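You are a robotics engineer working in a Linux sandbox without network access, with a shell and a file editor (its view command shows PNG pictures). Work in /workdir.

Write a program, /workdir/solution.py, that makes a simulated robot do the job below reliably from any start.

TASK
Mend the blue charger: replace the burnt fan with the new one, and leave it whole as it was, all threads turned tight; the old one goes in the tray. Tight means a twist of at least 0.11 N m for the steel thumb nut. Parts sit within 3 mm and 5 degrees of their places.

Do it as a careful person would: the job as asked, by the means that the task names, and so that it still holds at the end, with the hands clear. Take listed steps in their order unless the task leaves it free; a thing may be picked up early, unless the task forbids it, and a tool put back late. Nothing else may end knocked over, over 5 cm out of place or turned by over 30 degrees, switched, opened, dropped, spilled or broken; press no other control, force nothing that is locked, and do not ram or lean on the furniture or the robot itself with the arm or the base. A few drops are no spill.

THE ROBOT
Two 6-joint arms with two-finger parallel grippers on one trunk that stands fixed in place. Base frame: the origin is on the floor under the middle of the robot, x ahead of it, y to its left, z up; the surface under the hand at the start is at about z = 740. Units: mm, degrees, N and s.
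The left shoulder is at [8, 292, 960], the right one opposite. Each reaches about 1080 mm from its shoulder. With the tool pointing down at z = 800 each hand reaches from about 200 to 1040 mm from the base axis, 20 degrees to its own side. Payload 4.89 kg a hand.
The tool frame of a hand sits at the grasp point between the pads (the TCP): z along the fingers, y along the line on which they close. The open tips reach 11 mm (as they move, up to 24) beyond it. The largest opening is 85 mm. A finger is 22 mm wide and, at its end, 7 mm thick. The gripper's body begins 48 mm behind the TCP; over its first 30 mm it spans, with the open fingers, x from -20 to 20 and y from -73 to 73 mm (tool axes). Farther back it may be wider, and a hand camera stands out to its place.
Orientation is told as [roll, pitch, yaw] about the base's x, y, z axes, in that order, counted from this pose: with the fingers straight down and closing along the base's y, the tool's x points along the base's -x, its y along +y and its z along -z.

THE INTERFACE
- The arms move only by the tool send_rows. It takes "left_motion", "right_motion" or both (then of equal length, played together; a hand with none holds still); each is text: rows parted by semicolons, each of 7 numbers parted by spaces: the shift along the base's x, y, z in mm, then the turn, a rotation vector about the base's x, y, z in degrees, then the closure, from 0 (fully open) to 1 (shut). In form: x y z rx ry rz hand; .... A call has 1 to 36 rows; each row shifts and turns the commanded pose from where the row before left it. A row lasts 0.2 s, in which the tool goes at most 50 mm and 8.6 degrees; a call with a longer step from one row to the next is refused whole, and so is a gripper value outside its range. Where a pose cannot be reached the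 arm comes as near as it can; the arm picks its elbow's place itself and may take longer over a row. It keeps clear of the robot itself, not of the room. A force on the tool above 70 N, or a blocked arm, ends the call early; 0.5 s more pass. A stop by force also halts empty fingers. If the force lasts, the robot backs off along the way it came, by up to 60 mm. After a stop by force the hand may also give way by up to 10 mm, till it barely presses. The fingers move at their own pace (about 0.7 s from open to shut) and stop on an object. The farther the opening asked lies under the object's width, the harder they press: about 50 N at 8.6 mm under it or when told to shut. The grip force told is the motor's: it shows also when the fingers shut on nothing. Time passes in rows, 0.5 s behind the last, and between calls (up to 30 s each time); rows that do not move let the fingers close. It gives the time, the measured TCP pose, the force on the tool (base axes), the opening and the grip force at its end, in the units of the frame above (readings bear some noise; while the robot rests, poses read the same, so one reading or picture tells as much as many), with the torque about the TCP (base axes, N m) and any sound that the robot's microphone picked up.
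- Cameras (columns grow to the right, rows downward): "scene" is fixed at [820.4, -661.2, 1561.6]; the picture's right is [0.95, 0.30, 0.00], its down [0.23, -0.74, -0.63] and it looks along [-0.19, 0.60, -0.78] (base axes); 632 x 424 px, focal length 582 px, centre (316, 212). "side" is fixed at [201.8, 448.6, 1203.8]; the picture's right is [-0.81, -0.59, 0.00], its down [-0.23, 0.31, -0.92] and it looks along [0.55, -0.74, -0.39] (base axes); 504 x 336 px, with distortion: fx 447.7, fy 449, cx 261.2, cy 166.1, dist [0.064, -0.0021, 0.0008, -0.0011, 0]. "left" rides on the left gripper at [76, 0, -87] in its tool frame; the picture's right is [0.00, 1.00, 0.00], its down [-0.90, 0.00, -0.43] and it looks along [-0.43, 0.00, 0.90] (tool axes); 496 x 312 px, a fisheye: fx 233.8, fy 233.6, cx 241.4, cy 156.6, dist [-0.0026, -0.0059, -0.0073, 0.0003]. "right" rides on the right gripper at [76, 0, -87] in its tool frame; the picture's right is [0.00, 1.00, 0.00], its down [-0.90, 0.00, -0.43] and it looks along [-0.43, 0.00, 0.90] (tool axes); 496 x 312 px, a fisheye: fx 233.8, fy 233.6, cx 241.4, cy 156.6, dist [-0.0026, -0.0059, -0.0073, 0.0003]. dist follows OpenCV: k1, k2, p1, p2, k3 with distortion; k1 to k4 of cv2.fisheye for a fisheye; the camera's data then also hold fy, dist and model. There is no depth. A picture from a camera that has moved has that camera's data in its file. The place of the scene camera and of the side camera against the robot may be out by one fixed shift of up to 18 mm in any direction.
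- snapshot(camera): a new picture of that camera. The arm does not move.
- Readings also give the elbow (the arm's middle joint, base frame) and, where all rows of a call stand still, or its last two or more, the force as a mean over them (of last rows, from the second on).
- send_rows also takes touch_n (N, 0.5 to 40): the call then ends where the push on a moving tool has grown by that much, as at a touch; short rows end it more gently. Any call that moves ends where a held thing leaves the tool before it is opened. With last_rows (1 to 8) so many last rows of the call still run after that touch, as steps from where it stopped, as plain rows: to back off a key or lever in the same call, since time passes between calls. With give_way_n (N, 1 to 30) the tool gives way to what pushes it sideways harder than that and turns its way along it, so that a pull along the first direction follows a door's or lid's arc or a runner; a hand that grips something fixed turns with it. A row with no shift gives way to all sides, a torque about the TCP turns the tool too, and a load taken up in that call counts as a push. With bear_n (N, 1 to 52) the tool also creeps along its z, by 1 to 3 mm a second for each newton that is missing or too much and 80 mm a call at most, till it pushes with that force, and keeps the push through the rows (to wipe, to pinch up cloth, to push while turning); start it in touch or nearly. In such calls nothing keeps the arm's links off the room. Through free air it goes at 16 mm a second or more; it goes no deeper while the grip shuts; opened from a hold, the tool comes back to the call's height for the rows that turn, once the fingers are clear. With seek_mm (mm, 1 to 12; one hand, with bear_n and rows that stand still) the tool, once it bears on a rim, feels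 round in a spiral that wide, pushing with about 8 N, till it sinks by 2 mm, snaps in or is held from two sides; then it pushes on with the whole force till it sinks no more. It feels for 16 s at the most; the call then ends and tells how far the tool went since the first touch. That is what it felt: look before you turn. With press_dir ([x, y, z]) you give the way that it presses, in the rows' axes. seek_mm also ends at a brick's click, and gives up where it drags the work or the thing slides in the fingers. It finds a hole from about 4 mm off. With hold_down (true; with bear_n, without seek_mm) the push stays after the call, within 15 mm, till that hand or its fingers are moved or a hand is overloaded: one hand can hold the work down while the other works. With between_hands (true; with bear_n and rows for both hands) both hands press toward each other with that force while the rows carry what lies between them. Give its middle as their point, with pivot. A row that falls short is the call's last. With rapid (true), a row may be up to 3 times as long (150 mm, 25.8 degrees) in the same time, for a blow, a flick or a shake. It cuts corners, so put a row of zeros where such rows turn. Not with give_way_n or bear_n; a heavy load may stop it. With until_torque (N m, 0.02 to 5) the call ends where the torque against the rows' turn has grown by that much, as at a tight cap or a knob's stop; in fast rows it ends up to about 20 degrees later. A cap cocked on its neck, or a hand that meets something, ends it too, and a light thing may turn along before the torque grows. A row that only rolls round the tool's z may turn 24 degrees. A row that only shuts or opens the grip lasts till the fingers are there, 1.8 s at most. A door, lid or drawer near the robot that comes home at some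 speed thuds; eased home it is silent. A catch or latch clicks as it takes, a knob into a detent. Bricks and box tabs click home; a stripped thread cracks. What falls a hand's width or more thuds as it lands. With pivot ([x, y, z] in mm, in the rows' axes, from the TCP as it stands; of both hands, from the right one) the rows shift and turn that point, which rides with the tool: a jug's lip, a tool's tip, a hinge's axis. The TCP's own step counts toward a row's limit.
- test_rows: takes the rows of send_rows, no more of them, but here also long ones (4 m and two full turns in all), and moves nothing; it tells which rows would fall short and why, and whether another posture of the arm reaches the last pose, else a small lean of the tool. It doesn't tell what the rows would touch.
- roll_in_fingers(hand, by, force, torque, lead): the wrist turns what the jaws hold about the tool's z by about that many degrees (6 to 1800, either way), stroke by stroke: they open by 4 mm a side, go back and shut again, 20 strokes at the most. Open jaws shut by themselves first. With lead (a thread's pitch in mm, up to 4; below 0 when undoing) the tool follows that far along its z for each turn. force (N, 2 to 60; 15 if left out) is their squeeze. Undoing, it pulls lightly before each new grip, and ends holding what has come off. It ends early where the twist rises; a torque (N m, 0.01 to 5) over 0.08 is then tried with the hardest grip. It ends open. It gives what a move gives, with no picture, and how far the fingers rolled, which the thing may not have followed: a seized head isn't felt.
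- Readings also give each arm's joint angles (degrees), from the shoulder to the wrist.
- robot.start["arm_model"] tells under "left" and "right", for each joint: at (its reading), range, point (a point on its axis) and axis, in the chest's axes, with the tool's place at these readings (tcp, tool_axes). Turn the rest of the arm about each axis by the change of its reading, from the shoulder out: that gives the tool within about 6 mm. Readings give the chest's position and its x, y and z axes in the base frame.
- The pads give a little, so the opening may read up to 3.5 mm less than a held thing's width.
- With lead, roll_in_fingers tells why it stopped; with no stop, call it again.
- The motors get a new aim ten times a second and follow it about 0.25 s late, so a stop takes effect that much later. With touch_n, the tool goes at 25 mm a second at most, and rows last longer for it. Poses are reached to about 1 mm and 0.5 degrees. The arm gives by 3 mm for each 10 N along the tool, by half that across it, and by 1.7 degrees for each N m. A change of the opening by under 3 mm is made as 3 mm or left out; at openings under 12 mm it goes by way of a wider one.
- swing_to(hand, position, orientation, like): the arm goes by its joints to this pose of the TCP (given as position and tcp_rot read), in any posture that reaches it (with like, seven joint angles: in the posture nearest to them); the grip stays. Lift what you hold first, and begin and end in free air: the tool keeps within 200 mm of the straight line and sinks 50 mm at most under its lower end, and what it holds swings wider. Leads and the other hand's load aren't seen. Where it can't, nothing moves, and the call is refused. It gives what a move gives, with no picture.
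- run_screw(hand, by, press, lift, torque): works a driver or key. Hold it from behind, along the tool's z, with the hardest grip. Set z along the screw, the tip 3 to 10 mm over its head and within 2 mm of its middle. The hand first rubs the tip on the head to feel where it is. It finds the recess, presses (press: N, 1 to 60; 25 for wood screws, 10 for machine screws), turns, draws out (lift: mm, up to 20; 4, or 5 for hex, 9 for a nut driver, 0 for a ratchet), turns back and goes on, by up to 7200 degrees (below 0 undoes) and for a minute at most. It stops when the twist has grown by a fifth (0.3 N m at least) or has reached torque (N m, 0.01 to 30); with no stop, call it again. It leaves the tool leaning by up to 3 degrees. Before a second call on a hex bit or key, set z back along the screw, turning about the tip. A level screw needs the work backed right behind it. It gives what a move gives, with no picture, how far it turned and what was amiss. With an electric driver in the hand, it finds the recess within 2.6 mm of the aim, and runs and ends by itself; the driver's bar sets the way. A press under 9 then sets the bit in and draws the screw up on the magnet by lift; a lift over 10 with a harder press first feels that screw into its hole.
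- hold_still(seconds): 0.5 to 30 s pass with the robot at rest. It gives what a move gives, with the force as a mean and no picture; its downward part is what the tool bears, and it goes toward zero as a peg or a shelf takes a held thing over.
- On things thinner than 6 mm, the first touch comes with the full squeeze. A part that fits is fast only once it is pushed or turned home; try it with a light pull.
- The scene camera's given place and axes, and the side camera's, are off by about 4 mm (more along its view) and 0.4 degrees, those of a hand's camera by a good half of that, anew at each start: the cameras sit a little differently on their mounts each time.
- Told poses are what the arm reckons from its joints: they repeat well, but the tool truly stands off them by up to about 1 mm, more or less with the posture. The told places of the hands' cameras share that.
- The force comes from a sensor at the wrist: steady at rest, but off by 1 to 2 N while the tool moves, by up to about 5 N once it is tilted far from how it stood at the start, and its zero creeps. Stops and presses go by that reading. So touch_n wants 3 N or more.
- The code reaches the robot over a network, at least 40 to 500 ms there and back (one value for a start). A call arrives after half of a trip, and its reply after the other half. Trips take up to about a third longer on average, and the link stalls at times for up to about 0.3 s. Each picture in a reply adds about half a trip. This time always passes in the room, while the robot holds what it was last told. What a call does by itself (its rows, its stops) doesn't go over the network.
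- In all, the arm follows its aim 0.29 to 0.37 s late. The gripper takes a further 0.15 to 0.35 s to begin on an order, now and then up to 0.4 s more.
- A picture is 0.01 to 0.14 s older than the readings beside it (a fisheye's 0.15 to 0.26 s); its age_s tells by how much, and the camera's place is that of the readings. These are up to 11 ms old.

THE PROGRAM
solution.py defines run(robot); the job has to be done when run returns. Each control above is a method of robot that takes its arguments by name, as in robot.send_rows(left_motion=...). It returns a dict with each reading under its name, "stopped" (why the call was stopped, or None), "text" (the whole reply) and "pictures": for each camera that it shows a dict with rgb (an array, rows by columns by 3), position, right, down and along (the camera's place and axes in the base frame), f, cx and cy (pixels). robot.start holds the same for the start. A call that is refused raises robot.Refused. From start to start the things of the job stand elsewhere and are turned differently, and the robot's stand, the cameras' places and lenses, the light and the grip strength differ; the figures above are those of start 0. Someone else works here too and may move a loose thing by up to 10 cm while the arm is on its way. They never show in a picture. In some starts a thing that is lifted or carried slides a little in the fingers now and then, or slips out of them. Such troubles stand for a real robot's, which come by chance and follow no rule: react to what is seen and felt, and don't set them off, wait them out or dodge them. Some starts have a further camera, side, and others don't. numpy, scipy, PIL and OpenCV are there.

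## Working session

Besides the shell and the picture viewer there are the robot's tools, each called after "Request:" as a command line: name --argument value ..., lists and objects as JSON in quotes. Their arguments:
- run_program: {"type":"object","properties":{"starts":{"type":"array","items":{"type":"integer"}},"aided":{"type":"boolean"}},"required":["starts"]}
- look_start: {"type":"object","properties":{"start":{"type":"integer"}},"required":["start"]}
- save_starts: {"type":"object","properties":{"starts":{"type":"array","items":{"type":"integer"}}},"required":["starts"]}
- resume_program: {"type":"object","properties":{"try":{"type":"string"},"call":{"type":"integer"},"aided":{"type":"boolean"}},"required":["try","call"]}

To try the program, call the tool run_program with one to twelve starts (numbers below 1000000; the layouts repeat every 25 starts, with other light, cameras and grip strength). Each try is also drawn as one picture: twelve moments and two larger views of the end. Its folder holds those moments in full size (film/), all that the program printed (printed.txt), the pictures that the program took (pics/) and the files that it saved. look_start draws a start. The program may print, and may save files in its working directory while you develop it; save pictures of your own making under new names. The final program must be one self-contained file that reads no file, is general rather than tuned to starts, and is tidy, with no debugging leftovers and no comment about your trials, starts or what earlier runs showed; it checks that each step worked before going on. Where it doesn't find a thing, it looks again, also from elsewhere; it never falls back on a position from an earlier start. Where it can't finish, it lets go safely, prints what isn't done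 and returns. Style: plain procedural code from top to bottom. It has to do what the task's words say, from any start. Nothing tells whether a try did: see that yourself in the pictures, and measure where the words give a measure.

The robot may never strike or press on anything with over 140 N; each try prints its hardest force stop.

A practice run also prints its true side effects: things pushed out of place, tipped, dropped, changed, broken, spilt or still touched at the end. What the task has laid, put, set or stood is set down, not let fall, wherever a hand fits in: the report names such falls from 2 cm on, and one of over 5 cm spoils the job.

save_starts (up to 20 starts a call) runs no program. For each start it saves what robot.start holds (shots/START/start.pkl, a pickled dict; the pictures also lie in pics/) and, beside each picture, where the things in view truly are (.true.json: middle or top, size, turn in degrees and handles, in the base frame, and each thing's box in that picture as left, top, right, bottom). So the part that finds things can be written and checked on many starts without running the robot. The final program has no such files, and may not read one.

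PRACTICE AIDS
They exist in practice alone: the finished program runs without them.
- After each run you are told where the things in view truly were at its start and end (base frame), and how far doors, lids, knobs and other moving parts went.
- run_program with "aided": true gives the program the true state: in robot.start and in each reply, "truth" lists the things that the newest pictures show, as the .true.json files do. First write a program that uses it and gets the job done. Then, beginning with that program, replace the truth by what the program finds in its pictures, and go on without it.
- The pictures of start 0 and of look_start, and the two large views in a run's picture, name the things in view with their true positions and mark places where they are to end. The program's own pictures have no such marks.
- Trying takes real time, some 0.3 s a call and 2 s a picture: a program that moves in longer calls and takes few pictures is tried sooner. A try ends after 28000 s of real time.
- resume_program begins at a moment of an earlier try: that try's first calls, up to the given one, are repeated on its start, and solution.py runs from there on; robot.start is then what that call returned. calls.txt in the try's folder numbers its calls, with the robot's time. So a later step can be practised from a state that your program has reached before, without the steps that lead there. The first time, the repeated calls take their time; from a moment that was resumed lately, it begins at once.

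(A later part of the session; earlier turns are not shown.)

```bash
cd /workdir/dev; head -c 29000 p5_job.py
```

```text
# ---------------------------------------------------------------- taking and holding

GRIP_DEPTH = {'old fan': 22.0, 'new fan': 22.0, 'cover': 19.0, 'filter': 19.0, 'guard': 19.0, 'nut': 25.5}
LEAN_BACK, LEAN_OVER = -32.0, 62.0


def open_width(name):
    return breadth(name) + 12


def seat(name):
    """The pose that a part has in the whole charger."""
    return compose(state['things']['charger'], flat_pose(*STUDS.get(name, (0, 0)), SEAT_Z[kind(name)] - DECK_Z, 0))


def grip_on(name, part, angle=0):
    """The hand's pose for gripping an upright part, turned against it by an angle."""
    return turned(raised(part, GRIP_DEPTH[kind(name)]), angle)


def grip_angles(name):
    """The turns against a loose part at which it may be gripped. The cover, gripped crosswise, gets squared up."""
    return {'nut': range(0, 360, 30), 'cover': (90, 270)}.get(kind(name), range(0, 360, 180 if 'fan' in name else 90))


def room_to_grip(name, pose):
    return max(clearance(within_reach(grip_on(name, pose, angle)), open_width(name), name) for angle in grip_angles(name))


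def lowest(name, pose):
    """The height of a part's lowest point."""
    return place(pose, corners(name))[:, 2].min()


def hand_for(target):
    """The hand's pose that brings the held part to a target, with its lowest point at the target's height."""
    hand = within_reach(compose(target, inverse(state['grip'])))
    part = compose(hand, state['grip'])
    return hand[0] + np.r_[(target[0] - part[0])[:2], target[0][2] - lowest(state['held'], part)], hand[1]


def shut_on(robot, name):
    set_fingers(robot, 0)
    if not -4 < state['width'] - breadth(name) < 2.5:
        raise Failed('the fingers missed the %s' % name)


def grasp(robot, name, hand, above):
    """Lower the open fingers round a part from so far above, and shut them."""
    line_up(robot, raised(hand, above))
    if feel(robot, aim_at_height(hand[0][2] + state['aim'][0][2] - state['hand'][0][2]), 3, 5):
        raise Failed('the fingers met something beside the %s' % name)
    shut_on(robot, name)


def forget(name):
    """Note that a part is no longer where it was."""
    state['things'].pop(name, None)
    for key in ('stack', 'nuts', 'done'):
        state[key] = [other for other in state[key] if other not in members(name)]


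def hold(name, grip):
    forget(name)
    state.update(held=name, grip=grip)


def draw_up(robot, by):
    """Go up, at first so far with a light pull only."""
    if feel(robot, raised(state['aim'], by), 3, 25):
        raise Failed('something holds the hand down')
    rise(robot)


def release(robot):
    name, state['held'] = state['held'], None
    set_fingers(robot, open_width(name))


def filter_shows(view, cover):
    """Whether the filter's wall shows under the guard's: lighter than that, and of nearly the same hue."""
    walls = place(cover, [[(-30, y, z) for y in range(-20, 21, 4)] for z in (5, 14.5)])
    light, cool, _ = np.subtract(*np.median(tones(sample(view['soft'], project(view, walls))), 1))
    log('walls', float(light), float(cool))
    return light > 0.15 and -0.19 < cool < 0.1


def measure_grip(robot):
    """See how the held part sits in the fingers now. Gives the view."""
    name, hand, view = state['held'], state['hand'], look(robot)
    model, boxes, view['boxes'] = HELD_MODELS[kind(name)], view['boxes'], []
    quarter = 90 * round(yaw_of(state['grip']) / 90)
    pose = compose(hand, flat_pose(state['grip'][0][0] * (kind(name) == 'nut'), 0, -GRIP_DEPTH[kind(name)], 0))
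    if kind(name) == 'nut':
        pose, score = best_match([view], model, pose, [0, 0, np.arange(-9, 5, 0.5), 0, 0, 0])
        pose, share = fit_edges(view, model, pose, [0, 0.3, 1, 0, 0, 0], reaches=(2, 2))
    else:
        pose, score = best_match([view], model, pose, [range(-8, 9), [-0.8, 0, 0.8], range(-16, 5), 0, range(-12, 13, 3), 0])
        pose, share = fit_edges(view, model, pose, [2, 1, 2, 0.5, 3, 1])
        grip = relative(hand, pose)
        if tilt_of(grip) < 1.2:
            pose, share = fit_edges(view, model, compose(hand, flat_pose(*grip[0], yaw_of(grip))), [2, 1, 2, 0, 0, 1])
    log('grip', name, relative(hand, pose), tilt_of(relative(hand, pose)), score, share)
    if score < 0.6 or share < 0.3:
        raise Failed('the %s does not sit right in the fingers' % name)
    state['grip'] = turned(relative(hand, pose), quarter)
    if name == 'cover' and not filter_shows(view, pose):
        raise Failed('the filter is gone from under the guard')
    view['boxes'] = boxes
    return view


def check_unmoved(view, name):
    """Make sure that a thing stands where it stood. Gives its pose in this view."""
    pose = measure(view, name, state['things'][name])
    if pose is None or apart(pose, state['things'][name]) > 3.5:
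        raise Failed('the %s has moved' % name)
    return pose


def pick_up(robot, name):
    """Pick a loose part up, with a grip that also suits its place on the charger."""
    def worth(angle):
        at_seat = 0 if kind(name) == 'nut' else merit(grip_on(name, seat(name), angle), breadth(name), 'charger')
        return merit(grip_on(name, state['things'][name], angle), open_width(name), name) + at_seat

    if 'fan' in name:
        find_fan(robot, name)
    if room_to_grip(name, state['things'][name]) < 0:
        raise Failed('there is no room to grip the %s' % name)
    angle = max(grip_angles(name), key=worth)
    set_fingers(robot, open_width(name))
    travel(robot, raised(grip_on(name, state['things'][name], angle), height(name) + 20))
    part = check_unmoved(look(robot), name)
    grasp(robot, name, grip_on(name, part, angle), height(name) + 8)
    grip = relative(state['hand'], part)
    hold(name, flat_pose(grip[0][0], 0, grip[0][2], 0 if kind(name) == 'nut' else -angle))
    rise(robot)


def lift_off(robot, name):
    """Draw the topmost part up off the studs."""
    angle = max((0, 180), key=lambda angle: merit(grip_on(name, seat(name), angle), open_width(name), 'charger'))
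    find_studs(robot, yaw_of(seat(name)) + angle)
    part = seat(name)
    set_fingers(robot, open_width(name))
    travel(robot, raised(grip_on(name, part, angle), STUD_Z - part[0][2] + 15))
    check_unmoved(look(robot), 'charger')
    grasp(robot, name, grip_on(name, part, angle), height(name) + 8)
    hold(name, relative(grip_on(name, part, angle), part))
    draw_up(robot, STUD_Z + 6 - part[0][2])


def regrip(robot, nut, wrist):
    """Open, turn the wrist back to this angle, and shut on the nut again, with the finger tips clear of the guard."""
    set_fingers(robot, breadth(nut) + 9)
    z = max(state['hand'][0][2], grip_on(nut, seat(nut))[0][2] + 0.8)
    if z > state['hand'][0][2] + 1:
        move(robot, raised(state['aim'], z - state['hand'][0][2]))
    roll(robot, state['wrist'] - wrist, 23.5)
    settle(robot, within_reach(flat_pose(*seat(nut)[0][:2], z, yaw_of(state['hand']))), 0.5)
    shut_on(robot, nut)


def comes_free(robot):
    """Pull lightly at the gripped nut. If its thread holds it, go back."""
    before = state['aim']
    held_fast = feel(robot, raised(before, 10), 1, 4)
    log('pull', held_fast)
    if held_fast:
        move(robot, before)
    return not held_fast


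def unscrew(robot, nut):
    """Turn a nut off its stud, stroke by stroke, and lift it."""
    find_studs(robot, yaw_of(with_wrist(seat(nut), WRIST_LIMIT)))
    hand = with_wrist(grip_on(nut, seat(nut)), WRIST_LIMIT)
    set_fingers(robot, open_width(nut))
    travel(robot, raised(hand, 25))
    check_unmoved(look(robot), 'charger')
    grasp(robot, nut, hand, 22)
    for stroke in range(14):
        if stroke:
            regrip(robot, nut, WRIST_LIMIT)
        roll(robot, state['wrist'] + WRIST_LIMIT, 20 if stroke else 10, PITCH * (stroke < 7))
        if stroke >= 6 and comes_free(robot):
            hold(nut, flat_pose(0, 0, -GRIP_DEPTH['nut'], 0))
            rise(robot)
            return
    raise Failed('the %s does not come off' % nut)


def stance(grip):
    """How nearly upright a part gripped so can be stood on the mat: its tilt, and the hand's pitch for that."""
    upright = math.degrees(math.atan2(-grip[1][0, 2], grip[1][2, 2]))
    tilt = next(tilt for tilt in (0, 90, -90, 180) if LEAN_BACK <= wrap(upright + tilt) <= LEAN_OVER + 10 * (tilt == 0))
    return abs(tilt), min(wrap(upright + tilt), LEAN_OVER)


def any_grips(name):
    """Ways to grip a part however it lies, as deep as lets the tips pass neither a plug, nor the surface under
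    it now, nor the mat when it is stood again. Each is the hand's pose, the grip and how good a hold it gives."""
    tip, half = tip_reach(breadth(name) - 3), breadth(name) / 2
    tips = np.array([(x, y, -tip) for x in (-11, 11) for y in (-half - 8, half + 8)])
    gripped = [(x, 0, z) for x in range(-26, 27, 2) for z in (0, height(name))]
    if kind(name) == 'nut':
        gripped = [(0, 0, z) for z in range(6, 15)]
    for angle, pitch in itertools.product(range(0, 360, 30 if kind(name) == 'nut' else 90), range(-180, 180, 10)):
        part, axes = turned(state['things'][name], angle), turn([0, -pitch, 0])
        under = PLUG_HEIGHT + 1 if 'fan' in name and angle % 180 else 0.5
        tilt, lean = stance((None, axes))
        up_now, up_then = (part[1] @ axes.T)[2], turn([0, lean, 0])[2]
        for aside in np.linspace(-0.8 * half, 0.8 * half, 13) if up_now[2] > 0.74 else ():
            grip = [aside, 0, -tip] - axes[:, 2] * height(name) / 2, axes
            grip = raised(grip, min(12, *(((tips @ up).min() - (place(grip, corners(name)) @ up).min() - gap) / up[2]
                                          for up, gap in ((up_now, under), (up_then, -5 if tilt else -1)))))
            x, _, z = place(grip, gripped).T
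            covered, hand = np.minimum(11 - np.abs(x), z + tip).max(), compose(part, inverse(grip))
            if covered > 2:
                yield hand, turned(grip, -angle), 3 * min(covered, 7) - 0.5 * tilt - 0.1 * (tilt_of(hand) + abs(lean) + abs(aside))


def fetch(robot, name):
    """Pick up a part that lies amiss, in a grip that brings it nearer to upright. A grip that failed counts less."""
    def worth(way):
        tried = sum(apart(way[0], hand) < 12 and np.linalg.norm(turn_of(way[0][1] @ hand[1].T)) < 25 for hand in state['tried'])
        return way[2] + merit(way[0], open_width(name), name) - 20 * tried

    ways = list(any_grips(name))
    if not ways:
        raise Failed('the %s offers no grip' % name)
    hand, grip, _ = max(ways, key=worth)
    log('fetch', name, hand, tilt_of(hand), grip, stance(grip), _, clearance(hand, open_width(name), name))
    state['tried'].append(hand)
    above = place(state['things'][name], corners(name))[:, 2].max() + 32 - hand[0][2]
    set_fingers(robot, open_width(name))
    travel(robot, raised(hand, above + 10))
    grasp(robot, name, hand, above)
    hold(name, grip)
    draw_up(robot, 25)


# ---------------------------------------------------------------- putting down

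def set_down(robot, target):
    """Lower the held part till it stands at the target, and let go. A stray part is set down by touch alone."""
    name = state['held']
    travel(robot, raised(hand_for(target), free_height() - hand_for(target)[0][2]))
    if not state['astray']:
        measure_grip(robot)
    hand = hand_for(target)
    go(robot, raised(hand, free_height() - hand[0][2]))
    touched = feel(robot, raised(hand, 14), 5, 7) or feel(robot, raised(hand, -14), 1.5, 3.5)
    if not state['astray']:
        measure_grip(robot)
    part = compose(state['hand'], state['grip'])
    log('down', name, touched, part, lowest(name, part))
    if not touched or abs(lowest(name, part) - target[0][2]) > (13 if state['astray'] else 5):
        raise Failed('the %s did not come to stand' % name)
    release(robot)
    state['things'][name] = flat_pose(*part[0][:2], target[0][2], yaw_of(part))
    rise(robot)


def park(robot, name):
    """Stand the held part on a free piece of the mat, well off its rim. A steep lean goes to the arm's right."""
    points, free, lean = area_grid(MAT_Z), state['bare'].copy(), stance(state['grip'])[1]
    for other, pose in state['things'].items():
        if other != name:
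            outside = np.abs(local(flat_pose(*pose[0], yaw_of(pose)), points)[..., :2]) - BOXES[kind(other)][1][:2]
            free &= outside.max(-1) > (20 if other == 'new fan' or other in state['astray'] else 8)
    room, inland = (CELL * cv2.distanceTransform(zone.astype(np.uint8), cv2.DIST_L2, 5) for zone in (free, state['area']))
    from_charger, from_shoulder = (np.linalg.norm((points - point)[..., :2], axis=-1)
                                   for point in (state['things']['charger'][0], state['shoulder']))
    worth = (1.5 * np.minimum(room, 42 + breadth(name) / 2) + 0.3 * np.minimum(inland, 130)
             - 0.1 * from_charger - 0.3 * np.maximum(0, from_shoulder - 820))
    spots = sorted(zip(worth[::4, ::4][free[::4, ::4]], points[::4, ::4][free[::4, ::4]]), key=lambda spot: -spot[0])
    choices = []
    for value, spot in spots[:600 if lean > 35 else 30]:
        for wrist in (90,) if lean > 35 else range(-150, 151, 20):
            target = spot, pitched(with_wrist(flat_pose(*spot, 0), wrist), lean)[1] @ state['grip'][1]
            choices.append((value + merit(hand_for(target), open_width(name), name), target))
    if not choices:
        raise Failed('there is no room on the mat')
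    target = max(choices, key=lambda choice: choice[0])[1]
    log('park', name, target, lean, clearance(hand_for(target), open_width(name), name))
    state['bare'] &= np.linalg.norm((points - target[0])[..., :2], axis=-1) > 12
    set_down(robot, target)


def is_in_tray(name):
    return np.abs(local(state['things']['tray'], state['things'][name][0])[:2]).max() < 28


def check_in_tray(robot, name):
    find(robot, 'tray')
    find(robot, name)
    if not is_in_tray(name):
        raise Failed('the %s is not in the tray' % name)


def put_in_tray(robot, name):
    """Set the held fan down in the middle of the tray, with the fingers along its longer side."""
    find(robot, 'tray')
    floor = raised(state['things']['tray'], TRAY_Z - MAT_Z)
    target = max((compose(turned(floor, angle), flat_pose(-4.5, 0, 0, 0)) for angle in (0, 180)),
                 key=lambda pose: merit(hand_for(pose), open_width(name), 'tray'))
    set_down(robot, target)
    check_in_tray(robot, name)
    state['done'].append(name)


def onto_studs(robot, target, depth):
    """Bring the held part over the studs' tips, and lower it onto them by this depth."""
    over = raised(target, STUD_Z + 4.5 - target[0][2])
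    travel(robot, raised(hand_for(over), 14))
    check_unmoved(measure_grip(robot), 'charger')
    line_up(robot, hand_for(over))
    start = state['hand'][0][2]
    touched = feel(robot, raised(state['aim'], -4.5 - depth), 1.2, 3)
    log('tips', touched, start - state['hand'][0][2] - 4.5)
    return touched


def seek_studs(robot):
    send(robot, [np.zeros(6)] * 2, bear_n=8, seek_mm=3)
    state['aim'] = state['hand']
    log('seek', state['hand'])


def held_height(robot):
    """The height of the held nut's underside. In the fingers it can only have slid down."""
    before = state['grip'][0][2]
    measure_grip(robot)
    return state['hand'][0][2] + min(before, state['grip'][0][2])


def on_studs(robot, name):
    """Look whether a part sits on the studs, on top of what is known to be there."""
    if kind(name) != 'nut':
        return fit_stack(find(robot, 'charger'), name)[1] > 0.8
    view = find_studs(robot, yaw_of(state['things']['charger']))
    near = (-0.7, 0, 0.7)
    pose, score = best_match([view], LOOSE_MODELS['nut'], seat(name), [near, near, np.arange(-1, 7, 0.5), 0, 0, 0])
    log('nut there', name, relative(state['things']['charger'], pose), score)
    return score > 0.6


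def slide_on(robot, name):
    """Slide the held part down the studs, press it home and let go."""
    find_studs(robot, yaw_of(seat(name)) - yaw_of(state['grip']))
    if onto_studs(robot, seat(name), 7) and feel(robot, raised(state['aim'], -6), 1, 7):
        seek_studs(robot)
    home = SEAT_Z[name] - state['grip'][0][2]
    if state['hand'][0][2] > home + 4:
        feel(robot, aim_at_height(home + 2), 2.5, 8)
    touched = feel(robot, aim_at_height(home - 8), 1, 12 if name == 'new fan' else 6)
    view, near, part = look(robot), np.arange(-2, 2.1, 0.5), compose(state['hand'], state['grip'])
    view['boxes'] = []
    yaw = yaw_of(part) + wrap(yaw_of(seat(name)) - yaw_of(part), 90)
    pose, score = best_match([view], STACK_MODELS[name], flat_pose(*part[0][:2], DECK_Z, yaw),
                             [near, near, np.arange(-2, 12, 0.5), 0, 0, (-0.7, 0, 0.7)])
    log('home', name, touched, state['hand'][0][2] - home, pose[0][2] - DECK_Z, score)
    if not touched or score < 0.6 or pose[0][2] > DECK_Z + 2.5:
        raise Failed('the %s did not go home' % name)
    release(robot)
    rise(robot)
    if not on_studs(robot, name):
        raise Failed('the %s does not sit on the studs' % name)
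    state['stack'] += members(name)


def screw_on(robot, nut):
    """Set the held nut on its stud, turn it down and make it tight."""
    find_studs(robot, yaw_of(with_wrist(seat(nut), -WRIST_LIMIT)))
    touched = onto_studs(robot, with_wrist(seat(nut), -WRIST_LIMIT), 10)
    z = held_height(robot)
    if touched and z > STUD_Z - 2:
        seek_studs(robot)
        z = held_height(robot)
    log('nut on', touched, z)
    if not touched or not SEAT_Z['nut'] + 1.5 < z < STUD_Z - 1.5:
        raise Failed('the %s did not find its stud' % nut)
    state['held'] = None
    state['nuts'].append(nut)
    move(robot, raised(state['aim'], -1))
    total = 0
    for stroke in range(12):
        if stroke:
            regrip(robot, nut, -WRIST_LIMIT)
        before = state['wrist']
        seated = roll(robot, before - WRIST_LIMIT, 20 if total < 1500 else 12, PITCH, until_torque=0.09)
        total += state['wrist'] - before
        log('stroke', total, seated)
        if seated:
            break
        if stroke == 1 and comes_free(robot):
            hold(nut, flat_pose(0, 0, -GRIP_DEPTH['nut'], 0))
            raise Failed('the thread of the %s did not catch' % nut)
    if not seated or total < 1000:
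        raise Failed('the %s did not run down its thread' % nut)
    tighten(robot, nut)
    set_fingers(robot, open_width(nut))
    rise(robot)
    state['done'].append(nut)


def tighten(robot, nut):
    """Turn a seated nut till a fresh grip meets well over the twist asked for at once."""
    for _ in range(8):
        regrip(robot, nut, 0)
        stopped = roll(robot, -100, 3, until_torque=0.22)
        log('tighten', stopped, state['wrist'])
        regrip(robot, nut, 0)
        firm = roll(robot, -16, 2, until_torque=0.14)
        log('firm', firm, state['wrist'])
        if firm:
            roll(robot, -12, 2)
            return
    raise Failed('the %s does not get tight' % nut)


# ---------------------------------------------------------------- the job

TASKS = {
    'old fan': (put_in_tray, 'put the burnt fan in the tray'),
    'new fan': (slide_on, 'fit the new fan'),
    'filter': (slide_on, 'put the filter back'),
    'guard': (slide_on, 'put the guard back'),
    'nut 1': (screw_on, 'screw the first nut tight'),
    'nut 2': (screw_on, 'screw the second nut tight'),
}
MOVES, MISHAPS = 150, 16


def unfinished():
    """The parts that are not yet where they are to end, in the order of the work."""
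    fitted = [] if 'old fan' in state['stack'] else state['stack']
    return [name for name in TASKS if name not in fitted + state['done']]


def next_part():
    """The part that the work asks for next, or None if all are in place."""
    if 'old fan' in state['stack']:
        top = (state['stack'] + state['nuts'][::-1])[-1]
        return 'cover' if top == 'guard' else top
    name = next(iter(unfinished()), None)
    return 'cover' if name == 'filter' and 'cover' in (state['held'], *state['things']) else name


def recover(robot, name):
    """After a mishap with a part, get the hand clear. The part is astray till it is seen again."""
    state['aim'] = state['hand']
    if state['held'] and not is_gripped(state['held']):
        state['held'] = None
    if state['held'] == 'cover':
        state.update(held='guard', grip=compose(state['grip'], flat_pose(0, 0, height('filter'), 0)))
    last_seen = state['things'].get(name, flat_pose(*state['hand'][0][:2], MAT_Z, 0))
    forget(name)
    for part in members(name):
        state['astray'].add(part)
        state['things'][part] = last_seen
    if not state['held']:
        set_fingers(robot, min(FULLY_OPEN, state['width'] + 12))
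    draw_up(robot, np.clip(STUD_Z + 40 - state['hand'][0][2], 1, 60))


def gather(robot):
    """See where a stray part is: on the studs, upright on the mat with room to grip it, or else to be fetched."""
    astray = state['astray']
    for name in ('cover', *TASKS):
        comes_next = SEAT_Z[kind(name)] == DECK_Z + sum(height(part) for part in state['stack'])
        if astray.issuperset(members(name)) and comes_next and on_studs(robot, name):
            for part in members(name):
                forget(part)
                astray.remove(part)
                state['nuts' if part in STUDS else 'stack'].append(part)
    if not astray:
        return
    name = locate(robot)
    pose = state['things'][name]
    flat = flat_pose(*pose[0][:2], MAT_Z, yaw_of(pose))
    if name == 'old fan' and is_in_tray(name):
        state['done'].append(name)
        astray.remove(name)
    elif tilt_of(pose) < 4 and pose[0][2] < MAT_Z + 2.5 and room_to_grip(name, flat) > 2:
        state['things'][name] = flat
        astray.remove(name)
    else:
        fetch(robot, name)


def advance(robot, name):
    """Do the next move with this part."""
    if state['held'] and (state['astray'] or name != next_part()):
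        park(robot, name)
    elif state['held']:
        TASKS[members(name)[0]][0](robot, name)
    elif state['astray']:
        gather(robot)
    elif name in state['nuts']:
        unscrew(robot, name)
    elif members(name)[0] in state['stack']:
        lift_off(robot, name)
    else:
        pick_up(robot, name)


def mend(robot):
    """Go on move by move, and after a mishap from how things then stand, till a last look finds all in place."""
    name, upset, mishaps = None, False, 0
    for _ in range(MOVES):
        try:
            if upset:
                recover(robot, name)
                upset = False
            name = state['held'] or min(state['astray'], default=None) or next_part()
            log('NEXT', name, state['held'], state['astray'])
            if name:
                advance(robot, name)
                continue
            for name in STUDS:
                if not on_studs(robot, name):
                    raise Failed('the %s is not on its stud' % name)
            name = 'old fan'
            check_in_tray(robot, name)
            return
        except (Failed, robot.Refused) as trouble:
            print('Mishap: %s.' % trouble)
            upset, mishaps = True, mishaps + 1
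            if mishaps == MISHAPS:
                break
    raise Failed('too much went wrong')


def let_go(robot):
    """Set down what the hand holds, and get clear of the work."""
    state['aim'] = state['hand']
    if state['held'] and is_gripped(state['held']):
        state['astray'].add(state['held'])
        try:
            park(robot, state['held'])
        except (Failed, robot.Refused):
            state['held'] = None
            feel(robot, aim_at_height(MAT_Z + 12), 2, 4)
    state['held'] = None
    set_fingers(robot, min(FULLY_OPEN, state['width'] + 12))
    move(robot, within_reach(aim_at_height(max(state['aim'][0][2], 1000))))


def run(robot):
    start = robot.start
    state.clear()
    state.update(opening=FULLY_OPEN, mount=np.zeros(6), held=None, things={}, astray=set(), tried=[],
                 stack=['old fan', 'filter', 'guard'], nuts=list(STUDS), done=[],
                 shoulder=start['chest position'] + np.array(start['arm_model']['right']['point'][0]) @ start['chest axes'])
    note(start)
    try:
        park_left_arm(robot)
        survey(robot)
        calibrate(robot)
        mend(robot)
        print('Done: the new fan is in, both nuts are tight and the burnt fan is in the tray.')
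    except (Failed, Missing, robot.Refused) as trouble:
        print('Stopped: %s. Not done: %s.' % (trouble, ', '.join(TASKS[name][1] for name in unfinished()) or 'the last check'))
    let_go(robot)
```

```bash
cd /workdir; ls; ls -d tries/* 2>/dev/null | tail -15; cat dev/sumrun.sh; cat dev/lib.py; cat dev/look.py; cat dev/harness.py; cat dev/mkres.py; cat dev/b_mend.py
```

```text
__pycache__
dev
pics
runs
shots
solution.py
start0
v
#!/bin/bash
# usage: sumrun.sh 034 : mishaps, seeks, sounds and slides of a run
for d in /workdir/runs/$1_start*; do echo "== $(basename $d) $(tail -1 $d/log.txt | cut -c1-60)"; grep -E 'Mishap|Stopped|!!|located|fetch|firm False|tighten False|lookout| search ' $d/log.txt | cut -c1-${2:-130};
grep -E ' grip (old fan|new fan|cover|guard|filter|nut)' $d/log.txt | sed -E 's/.*grip ([a-z 12]+) \(([^ ]+) [^ ]+ ([^ ]+) .*\) ([^ ]+) .*/\1 \2 \3 \4/' | awk '{z=$(NF-1); n=($1=="nut")?25.5:(($2=="fan")?22:19); if (-z>n+2.2 || $NF>1) printf "slid[%s] ", $0} END {print ""}' | grep slid; done
import pickle,glob,os
_d=os.path.dirname(os.path.abspath(__file__))
for f in ['p1_head.py','p2_motion.py','p3_vision.py','p4_find.py','p4b_stray.py','p5_job.py']:
    if os.path.exists(_d+'/'+f): exec(compile(open(_d+'/'+f).read(),f,'exec'))
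np.set_printoptions(precision=2,suppress=True,linewidth=200)
def load(f,mount=np.zeros(6)):
    d=pickle.load(open(f,'rb')); r=d['read']
    tool=(np.array(r['right_position']),Rotation.from_euler('xyz',r['right_tcp_rot'],degrees=True).as_matrix()@TOOL_DOWN)
    v=make_view(d['pic'],tool,r['right_grip_width'],mount); v['truth']=d.get('truth'); v['tag']=d.get('tag'); v['extra']=d
    return v
def draw(view,items,sc=3,box=None):
    im=cv2.resize((255*(view['rgb'][...,::-1]/255)**0.75).astype(np.uint8),None,fx=sc,fy=sc,interpolation=cv2.INTER_CUBIC)
    for model,pose,boxes in items:
        m=match_edges(view,model,pose,2,boxes)
        if not len(m[0]): continue
        e=misses(view,pose,m); uv=project(view,place(pose,m[0][:,:3]))
        for u,x,s in zip(uv,e,m[3]):
            cv2.circle(im,tuple(int(round(t)) for t in (u+0.5)*sc-0.5),1,(0,255,0) if abs(x)<0.8 and s>2 else (0,0,255),-1)
    if box: im=im[box[1]*sc:box[3]*sc,box[0]*sc:box[2]*sc]
    return np.ascontiguousarray(im)
def sheet(ims,cols,out='/workdir/v/a.png'):
    ims=list(ims)
    while len(ims)%cols: ims.append(ims[0]*0)
    cv2.imwrite(out,np.vstack([np.hstack(ims[k:k+cols]) for k in range(0,len(ims),cols)]))
LOG=[]
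def fmt(x):
    if isinstance(x,tuple) and len(x)==2 and hasattr(x[0],'shape'): return '(%.1f %.1f %.1f | %.1f)'%(*x[0],yaw_of(x))
    if isinstance(x,float): return '%.2f'%x
    return str(x)
def log(*a): LOG.append(a)
def last(): return ' '.join(fmt(x) for x in LOG[-1])
state.update(astray=set(),done=[],tried=[],held=None,things={},stack=['old fan','filter','guard'],nuts=['nut 1','nut 2'],shoulder=np.array([60.,-420,960]))
def restore(f,mount=None):
    """load a picture saved by the job harness, with the state of that moment"""
    d=pickle.load(open(f,'rb')); state.update(d['state']); state['reply']=d['read']
    for k,m in d['maps'].items(): state[k]=np.unpackbits(m)[:361*361].reshape(361,361).astype(bool)
    v=load(f,state['mount'] if mount is None else mount)
    if state['held']:
        low, high = BOXES[kind(state['held'])]
        v['boxes'].append((compose(state['hand'], state['grip']), np.subtract(low, (4, 1, 5)), np.add(high, (4, 1, 1))))
    return v
def pic(run,start,n): return glob.glob('/workdir/runs/%03d_start%d/%03d_*.pkl'%(run,start,n))[0]
from lib import *
import sys
# usage: look.py run start n n n ... ; crops round the hand unless -f
full='-f' in sys.argv; a=[x for x in sys.argv[1:] if x!='-f']
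ims=[]
for x in a:
    r,s,n=map(int,x.split(':')); v=restore(pic(r,s,n)); im=draw(v,[],1 if full and len(a)>4 else 2 if full else 2,None if full else (121,50,361,290))
    cv2.putText(im,x,(5,20),0,0.6,(0,255,255),2); ims.append(im)
sheet(ims,3 if not full or len(a)>4 else 2)

# ---- development harness
import pickle, sys
_n = [0]
_look = look
def look(robot):
    view = _look(robot)
    _n[0] += 1
    pickle.dump(dict(pic=view['picture'], read={k: v for k, v in state['reply'].items() if k not in ('pictures', 'truth', 'arm_model')}, truth=state['reply'].get('truth'),
                     state={k: v for k, v in state.items() if k not in ('reply', 'bare', 'area')}, maps={k: np.packbits(state[k]) for k in ('bare', 'area') if k in state}),
                open('%03d_%s.pkl' % (_n[0], sys._getframe(1).f_code.co_name), 'wb'))
    return view
def fmt(x):
    if isinstance(x, tuple) and len(x) == 2 and hasattr(x[0], 'shape'): return '(%.1f %.1f %.1f | %.1f)' % (*x[0], yaw_of(x))
    if isinstance(x, float): return '%.2f' % x
    return str(x)
_calls = [0]
_note = note
def note(reply):
    _calls[0] += 1
    if reply.get('sound') or (reply.get('stopped') and 'changed' not in reply['stopped'] and 'torque grew' not in reply['stopped']):
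        state['reply'] = reply
        log('!!', reply.get('sound'), (reply.get('stopped') or '')[:200], reply['right_position'], reply['right_force'], reply['right_grip_width'])
    return _note(reply)
def log(*a):
    with open('log.txt', 'a') as f:
        f.write('%4.0fs c%d p%d %s\n' % (state['reply']['clock'], _calls[0] - 1 + _n[0], _n[0], ' '.join(fmt(x) for x in a)))
_print = print
def print(*a):
    log('PRINT', *a); _print(*a)
np.set_printoptions(precision=2, suppress=True, linewidth=200)
import sys,pickle,base64,glob,subprocess,zlib
# usage: mkres.py body.py run:start:picture ...  -> solution.py that restores the state of the picture resumed at and runs body(robot, key)
ds={}
for a in sys.argv[2:]:
    r,s,n=map(int,a.split(':'))
    d=pickle.load(open(glob.glob('/workdir/runs/%03d_start%d/%03d_*.pkl'%(r,s,n))[0],'rb'))
    ds[a]=dict(state=d['state'],read=d['read'],maps=d['maps'],at=list(d['pic']['position']))
    calls=[l.split()[0] for l in open('/workdir/runs/%03d_start%d/calls.txt'%(r,s)) if 'snapshot' in l]
    total=len(glob.glob('/workdir/runs/%03d_start%d/[0-9][0-9][0-9]_*.pkl'%(r,s)))
    print(a,'-> try %03d_start%d call'%(r,s),calls[len(calls)-total+n-1])
blob=base64.b64encode(zlib.compress(pickle.dumps(ds))).decode()
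open('/tmp/exp.py','w').write('''
import base64, zlib
def run(robot):
    ds = pickle.loads(zlib.decompress(base64.b64decode(%r)))
    key = min(ds, key=lambda k: np.linalg.norm(np.subtract(ds[k]['at'], robot.start['pictures']['right']['position'])))
    d = ds[key]
    state.clear(); state.update(d['state']); state['reply'] = d['read']
    for k, m in d['maps'].items(): state[k] = np.unpackbits(m)[:361*361].reshape(361, 361).astype(bool)
    body(robot, key)
'''%blob+open(sys.argv[1]).read())
subprocess.run(['./mk.sh','/tmp/exp.py'])
def body(robot, key):
    for k, v in dict(astray=set(), done=[], tried=[]).items(): state.setdefault(k, v)
    try:
        mend(robot)
        print('Done')
    except (Failed, Missing, robot.Refused) as trouble:
        print('Stopped', trouble)
    let_go(robot)
```

```bash
cd /workdir/runs; cat 038_start321/log.txt | cut -c1-200 | head -70; ls 038_start321; tail -30 038_start321/calls.txt | cut -c1-250
```

```text
   7s c5 p2 survey charger (737.5 -95.0 798.0 | 45.0) 0.43
   7s c5 p2 survey tray (712.5 87.5 742.0 | 90.0) 0.52
   7s c5 p2 survey new fan (740.0 -267.5 742.0 | 0.0) 0.74
  13s c7 p3 measure charger (744.5 -95.3 798.0 | -134.0) 0.95 0.94
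  15s c9 p4 measure charger (744.7 -95.2 798.0 | -134.0) 0.98 0.99
  32s c21 p10 fit [0.25 0.23 0.38 0.01 0.01 0.08] 0.33
  32s c21 p10 fit [0.24 0.25 0.36 0.01 0.01 0.06] 0.33
  32s c21 p10 mount [ 2.06 -1.65 -1.83 -0.32 -0.08 -0.1 ] (743.0 -94.8 798.0 | -133.8) True
  32s c21 p10 NEXT nut 1 None set()
  36s c23 p11 measure charger (742.5 -94.7 798.0 | -133.9) 0.96 1.00
  36s c23 p11 stack guard (742.6 -94.4 798.0 | -133.9) 0.96
  41s c27 p12 measure charger (742.8 -94.5 798.0 | -133.9) 0.97 0.95
 129s c61 p12 pull False
 130s c62 p12 NEXT nut 1 nut 1 set()
 130s c62 p12 park nut 1 (620.0 -50.0 742.0 | 112.0) 0.00 24.40
 133s c64 p13 grip nut 1 (-0.0 0.1 -25.2 | -0.0) 0.00 1.00 1.00
 144s c68 p14 grip nut 1 (-0.0 0.5 -36.1 | -0.0) 0.00 0.79 0.45
 144s c68 p14 down nut 1 True (619.1 -50.3 728.7 | 112.3) 728.74
 144s c68 p14 PRINT Mishap: the nut 1 did not come to stand.
 150s c70 p14 NEXT nut 1 nut 1 {'nut 1'}
 150s c70 p14 park nut 1 (640.0 -200.0 742.0 | 78.3) 0.00 26.38
 166s c74 p14 down nut 1 True (640.3 -199.8 728.6 | 78.1) 728.52
 166s c74 p14 PRINT Mishap: the nut 1 did not come to stand.
 172s c76 p14 NEXT nut 1 nut 1 {'nut 1'}
 172s c76 p14 park nut 1 (830.0 -170.0 742.0 | 98.5) 0.00 25.66
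 187s c80 p14 down nut 1 False (829.6 -169.7 728.6 | 98.5) 728.51
 187s c80 p14 PRINT Mishap: the nut 1 did not come to stand.
 194s c82 p14 NEXT nut 1 nut 1 {'nut 1'}
 194s c82 p14 park nut 1 (600.0 10.0 742.0 | 117.4) 0.00 35.51
 209s c86 p14 down nut 1 True (599.9 10.5 728.8 | 117.3) 728.68
 209s c86 p14 PRINT Mishap: the nut 1 did not come to stand.
 216s c88 p14 NEXT nut 1 nut 1 {'nut 1'}
 216s c88 p14 park nut 1 (590.0 -160.0 742.0 | 123.1) 0.00 26.61
 231s c92 p14 down nut 1 True (589.7 -160.1 728.6 | 123.1) 728.64
 231s c92 p14 PRINT Mishap: the nut 1 did not come to stand.
 238s c94 p14 NEXT nut 1 nut 1 {'nut 1'}
 238s c94 p14 park nut 1 (840.0 -230.0 742.0 | 114.1) 0.00 45.52
 253s c98 p14 down nut 1 False (840.2 -229.8 728.5 | 114.3) 728.52
 253s c98 p14 PRINT Mishap: the nut 1 did not come to stand.
 259s c100 p14 NEXT nut 1 nut 1 {'nut 1'}
 259s c100 p14 park nut 1 (580.0 -100.0 742.0 | 129.0) 0.00 40.50
 275s c104 p14 down nut 1 True (580.0 -100.3 728.8 | 128.8) 728.70
 275s c104 p14 PRINT Mishap: the nut 1 did not come to stand.
 282s c106 p14 NEXT nut 1 nut 1 {'nut 1'}
 282s c106 p14 park nut 1 (670.0 -20.0 742.0 | -27.3) 0.00 25.68
 300s c110 p14 down nut 1 True (670.0 -20.2 728.4 | -27.1) 728.45
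 300s c110 p14 PRINT Mishap: the nut 1 did not come to stand.
 306s c112 p14 NEXT nut 1 nut 1 {'nut 1'}
 306s c112 p14 park nut 1 (590.0 -240.0 742.0 | -45.0) 0.00 57.18
 321s c116 p14 down nut 1 False (590.3 -239.9 728.9 | -45.2) 728.81
 321s c116 p14 PRINT Mishap: the nut 1 did not come to stand.
 328s c118 p14 NEXT nut 1 nut 1 {'nut 1'}
 328s c118 p14 park nut 1 (590.0 70.0 742.0 | -17.9) 0.00 45.43
 344s c122 p14 down nut 1 True (590.2 69.9 728.6 | -17.7) 728.56
 344s c122 p14 PRINT Mishap: the nut 1 did not come to stand.
 350s c124 p14 NEXT nut 1 nut 1 {'nut 1'}
 350s c124 p14 park nut 1 (560.0 -40.0 742.0 | -25.0) 0.00 76.49
 365s c128 p14 down nut 1 True (560.7 -40.3 728.6 | -24.9) 728.62
 365s c128 p14 PRINT Mishap: the nut 1 did not come to stand.
 371s c130 p14 NEXT nut 1 nut 1 {'nut 1'}
 371s c130 p14 park nut 1 (640.0 -270.0 742.0 | -48.4) 0.00 45.51
 387s c134 p14 down nut 1 True (639.8 -269.9 728.6 | -48.4) 728.64
 387s c134 p14 PRINT Mishap: the nut 1 did not come to stand.
 393s c136 p14 NEXT nut 1 nut 1 {'nut 1'}
 393s c136 p14 park nut 1 (620.0 -90.0 742.0 | -31.3) 0.00 24.13
 408s c140 p14 down nut 1 True (620.4 -89.9 728.7 | -31.3) 728.72
 408s c140 p14 PRINT Mishap: the nut 1 did not come to stand.
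 415s c142 p14 NEXT nut 1 nut 1 {'nut 1'}
 415s c142 p14 park nut 1 (630.0 -160.0 742.0 | 42.2) 0.00 24.43
 431s c146 p14 down nut 1 True (630.0 -160.1 728.8 | 42.0) 728.85
001_survey.pkl
002_survey.pkl
003_confirm.pkl
004_confirm.pkl
005_calibrate.pkl
006_calibrate.pkl
007_calibrate.pkl
008_calibrate.pkl
009_calibrate.pkl
010_calibrate.pkl
011_confirm.pkl
012_unscrew.pkl
013_measure_grip.pkl
014_measure_grip.pkl
calls.txt
film
film.png
log.txt
pics
printed.txt
solution.py
137 395.5 s send_rows
138 396.6 s send_rows
139 403.6 s send_rows
140 408.4 s send_rows
141 413.3 s send_rows
142 414.9 s send_rows
143 418.2 s send_rows
144 419.3 s send_rows
145 426.3 s send_rows
146 431.2 s send_rows
147 436.2 s send_rows
148 437.7 s send_rows
149 441.4 s send_rows
150 442.5 s send_rows
151 449.5 s send_rows
152 454.3 s send_rows
153 459.2 s send_rows
154 460.8 s send_rows
155 462.6 s send_rows
156 463.8 s send_rows
157 470.8 s send_rows
158 475.6 s send_rows
159 478.1 s send_rows
160 480.6 s send_rows
161 481.7 s send_rows
162 488.7 s send_rows
163 493.4 s send_rows
164 494.7 s send_rows
165 496.1 s send_rows
166 498.2 s send_rows
```

```bash
cd /workdir/dev; python3 look.py 38:321:1 38:321:2 38:321:13 38:321:14 -f
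```

```text
(no output)
```

View /workdir/v/a.png

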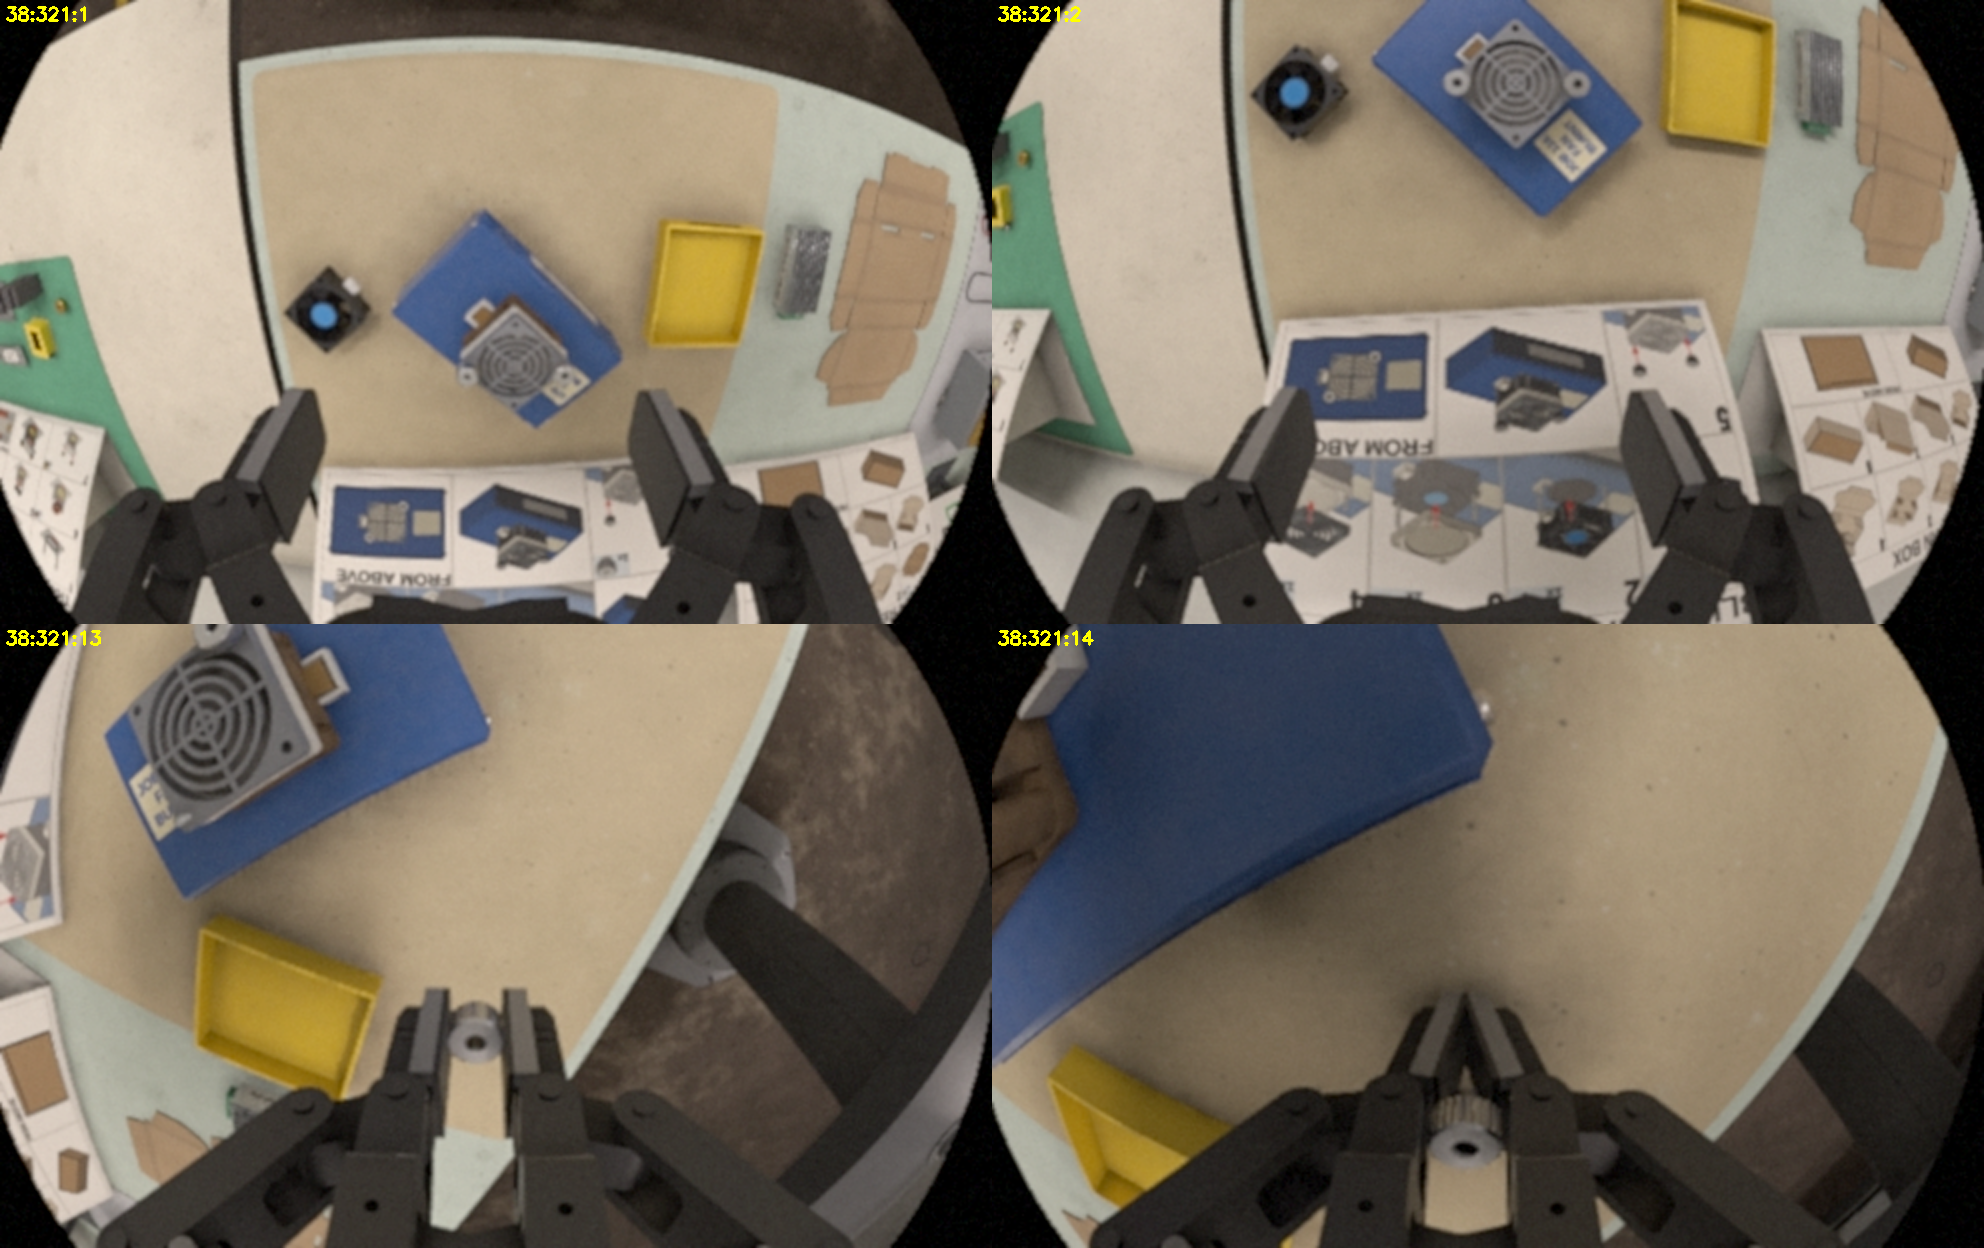

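```bash
cd /workdir/runs; grep -n -A22 'NEXT nut 1 None' 038_start319/log.txt | sed -n 24,70p | cut -c1-330; sed -n 274,298p 038_start319/calls.txt; echo; grep -B8 -A26 'Mishap' 038_start318/log.txt | cut -c1-200
```

```text
--
76: 549s c228 p40 NEXT nut 1 None set()
77- 558s c232 p41 measure nut 1 (628.5 -163.8 742.0 | 101.2) 0.14 0.09
78- 558s c232 p41 PRINT Mishap: the nut 1 has moved.
79: 568s c235 p41 NEXT nut 1 None {'nut 1'}
80- 575s c238 p42 measure charger (638.9 -22.1 798.0 | -95.5) 0.98 1.00
81- 575s c238 p42 stack guard (638.4 -21.5 798.0 | -95.9) 0.93
82- 575s c238 p42 nut there nut 1 (-24.3 -25.7 49.5 | 0.0) 0.02
83- 606s c257 p50 nut search (590.0 -232.5 742.0 | 0.0) 0.76
84- 638s c276 p58 nut stances (592.0 -230.5 742.0 | 0.0) 0.27 (590.0 -232.5 742.0 | 0.0) 0.25 (591.0 -230.5 742.0 | -126.0) 0.37
85- 638s c276 p58 located nut 1 (595.1 -224.8 750.0 | 144.0) 90.00
86- 638s c276 p58 fetch nut 1 (585.0 -238.7 768.5 | 54.0) 20.00 (9.8 0.0 -23.2 | 90.0) (0, 62.0) 7.10 104.87
87- 672s c290 p58 NEXT nut 1 nut 1 {'nut 1'}
88- 672s c290 p58 park nut 1 (580.0 -170.0 742.0 | 12.3) 62.00 49.70
89- 684s c293 p58 !! None stopped in row 17 (right hand): the held thing left the tool; the commanded pose is now the measured one [583.2, -185.9, 857.0] [2.5, 5.2, -3.1] 0.00
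90- 684s c293 p58 PRINT Mishap: the nut 1 slipped out of the fingers.
91: 691s c296 p58 NEXT nut 1 None {'nut 1'}
92- 696s c299 p59 measure charger (639.1 -21.6 798.0 | -95.5) 0.97 1.00
93- 696s c299 p59 stack guard (638.6 -21.4 798.0 | -95.9) 0.92
94- 696s c299 p59 nut there nut 1 (-25.7 -24.3 43.0 | 0.0) 0.15
95- 727s c318 p67 nut search (505.0 145.0 742.0 | 0.0) 0.44
96- 760s c337 p75 nut stances (501.0 144.0 742.0 | 0.0) 0.08 (501.0 141.0 742.0 | 0.0) 0.10 (504.0 143.0 742.0 | -24.0) 0.10
97- 760s c337 p75 located
98- 794s c356 p83 nut search (507.5 -105.0 742.0 | 0.0) 0.34
99- 825s c375 p91 nut stances (504.5 -104.0 742.0 | 0.0) 0.07 (504.5 -104.0 742.0 | 0.0) 0.10 (505.5 -103.0 742.0 | 66.0) 0.11
100- 825s c375 p91 located
101- 857s c394 p99 nut search (510.0 -225.0 742.0 | 0.0) 0.44
102- 889s c413 p107 nut stances (505.0 -229.0 742.0 | 0.0) 0.06 (505.0 -231.0 742.0 | 0.0) 0.10 (506.0 -226.0 742.0 | 54.0) 0.10
103- 889s c413 p107 located
104- 921s c432 p115 nut search (510.0 135.0 742.0 | 0.0) 0.43
105- 954s c451 p123 nut stances (505.0 132.0 742.0 | 0.0) 0.05 (505.0 131.0 742.0 | 0.0) 0.08 (506.0 129.0 742.0 | 66.0) 0.10
106- 954s c451 p123 located
107- 987s c470 p131 nut search (517.5 -177.5 742.0 | 0.0) 0.50
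108-1020s c489 p139 nut stances (513.5 -178.5 742.0 | 0.0) 0.00 (513.5 -178.5 742.0 | 0.0) -0.00 (511.5 -177.5 742.0 | -66.0) 0.03
109-1020s c489 p139 located
110-1052s c508 p147 nut search (515.0 -80.0 742.0 | 0.0) 0.45
111-1085s c527 p155 nut stances (513.0 -84.0 742.0 | 0.0) 0.02 (513.0 -84.0 742.0 | 0.0) 0.01 (509.0 -81.0 742.0 | -48.0) 0.07
112-1085s c527 p155 located
113-1117s c546 p163 nut search (512.5 -137.5 742.0 | 0.0) 0.47
274 634.9 s snapshot
275 637.7 s send_rows
276 638.1 s snapshot
277 641.8 s send_rows
278 643.9 s send_rows
279 650.3 s send_rows
280 652.5 s send_rows
281 654.0 s send_rows
282 655.5 s send_rows
283 657.0 s send_rows
284 658.7 s send_rows
285 660.4 s send_rows
286 662.1 s send_rows
287 665.1 s send_rows
288 666.8 s send_rows
289 670.0 s send_rows
290 672.1 s send_rows
291 678.2 s send_rows
292 679.8 s send_rows
293 684.1 s send_rows
294 685.9 s send_rows
295 689.4 s send_rows
296 690.9 s send_rows
297 693.9 s send_rows
298 695.5 s send_rows

 395s c191 p34 grip new fan (-0.6 -0.1 -26.3 | -0.4) 0.00 1.00 0.90
 395s c191 p34 measure charger (779.0 -194.0 798.0 | -61.4) 0.99 1.00
 401s c194 p34 tips False 6.90
 409s c197 p35 home new fan True 1.01 0.50 1.00
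 414s c201 p36 measure charger (779.2 -193.0 798.0 | -61.6) 0.98 1.00
 414s c201 p36 stack new fan (779.7 -192.8 798.0 | -61.2) 1.00
 414s c201 p36 NEXT cover None set()
 422s c205 p37 measure cover (670.5 -240.6 742.0 | -145.6) 0.88 0.98
 432s c212 p37 PRINT Mishap: the fingers met something beside the cover.
 440s c215 p37 NEXT filter None {'guard', 'filter'}
 443s c218 p38 measure charger (779.6 -193.8 798.0 | -61.5) 0.98 0.98
 443s c218 p38 stack cover (779.8 -192.9 798.0 | -61.0) 0.06
 447s c222 p39 measure charger (779.4 -193.7 798.0 | -61.5) 0.98 0.98
 447s c222 p39 stack filter (778.3 -192.7 798.0 | -61.9) 0.30
 472s c241 p47 located guard (670.3 -240.5 752.0 | -145.7) 0.20
 472s c241 p47 fetch guard (670.3 -240.6 771.4 | 34.3) 0.20 (0.0 0.0 -19.4 | -180.0) (0, 0.0) 20.98 7.32
 497s c253 p47 NEXT guard guard {'guard', 'filter'}
 497s c253 p47 park guard (670.0 -370.0 742.0 | -157.9) 0.00 37.49
 511s c257 p47 down guard True (670.0 -369.8 742.8 | -157.8) 742.69
 515s c259 p47 NEXT filter None {'guard', 'filter'}
 518s c262 p48 measure charger (779.5 -193.4 798.0 | -61.5) 0.98 1.00
 518s c262 p48 stack cover (779.7 -193.3 798.0 | -61.1) -0.01
 522s c266 p49 measure charger (779.6 -193.2 798.0 | -61.5) 0.98 1.00
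 522s c266 p49 stack filter (779.0 -193.3 798.0 | -61.8) 0.16
 548s c285 p57 located guard (670.1 -369.2 741.9 | -157.8) 3.64 filter (670.4 -240.4 741.9 | -146.0) 0.76
 548s c285 p57 NEXT filter None {'filter'}
 554s c289 p58 measure charger (779.0 -193.4 798.0 | -61.5) 0.98 0.98
 554s c289 p58 stack filter (778.6 -193.5 798.0 | -62.0) 0.14
 576s c308 p66 located filter (670.2 -240.7 741.7 | -145.5) 1.00
 576s c308 p66 NEXT filter None set()
 585s c312 p67 measure filter (670.5 -240.6 742.0 | -145.5) 0.98 1.00
 600s c321 p67 NEXT filter filter set()
 603s c323 p68 measure charger (779.1 -193.6 798.0 | -61.6) 0.98 1.00
 603s c323 p68 stack new fan (779.4 -193.2 798.0 | -61.3) 1.00
 606s c326 p69 grip filter (-0.8 -0.1 -19.7 | 0.0) 0.00 1.00 1.00
```

```bash
cd /workdir/dev; python3 look.py 38:319:1 38:319:41 38:319:44 38:319:54 38:319:60 38:319:63 -f
```

```text
(no output)
```

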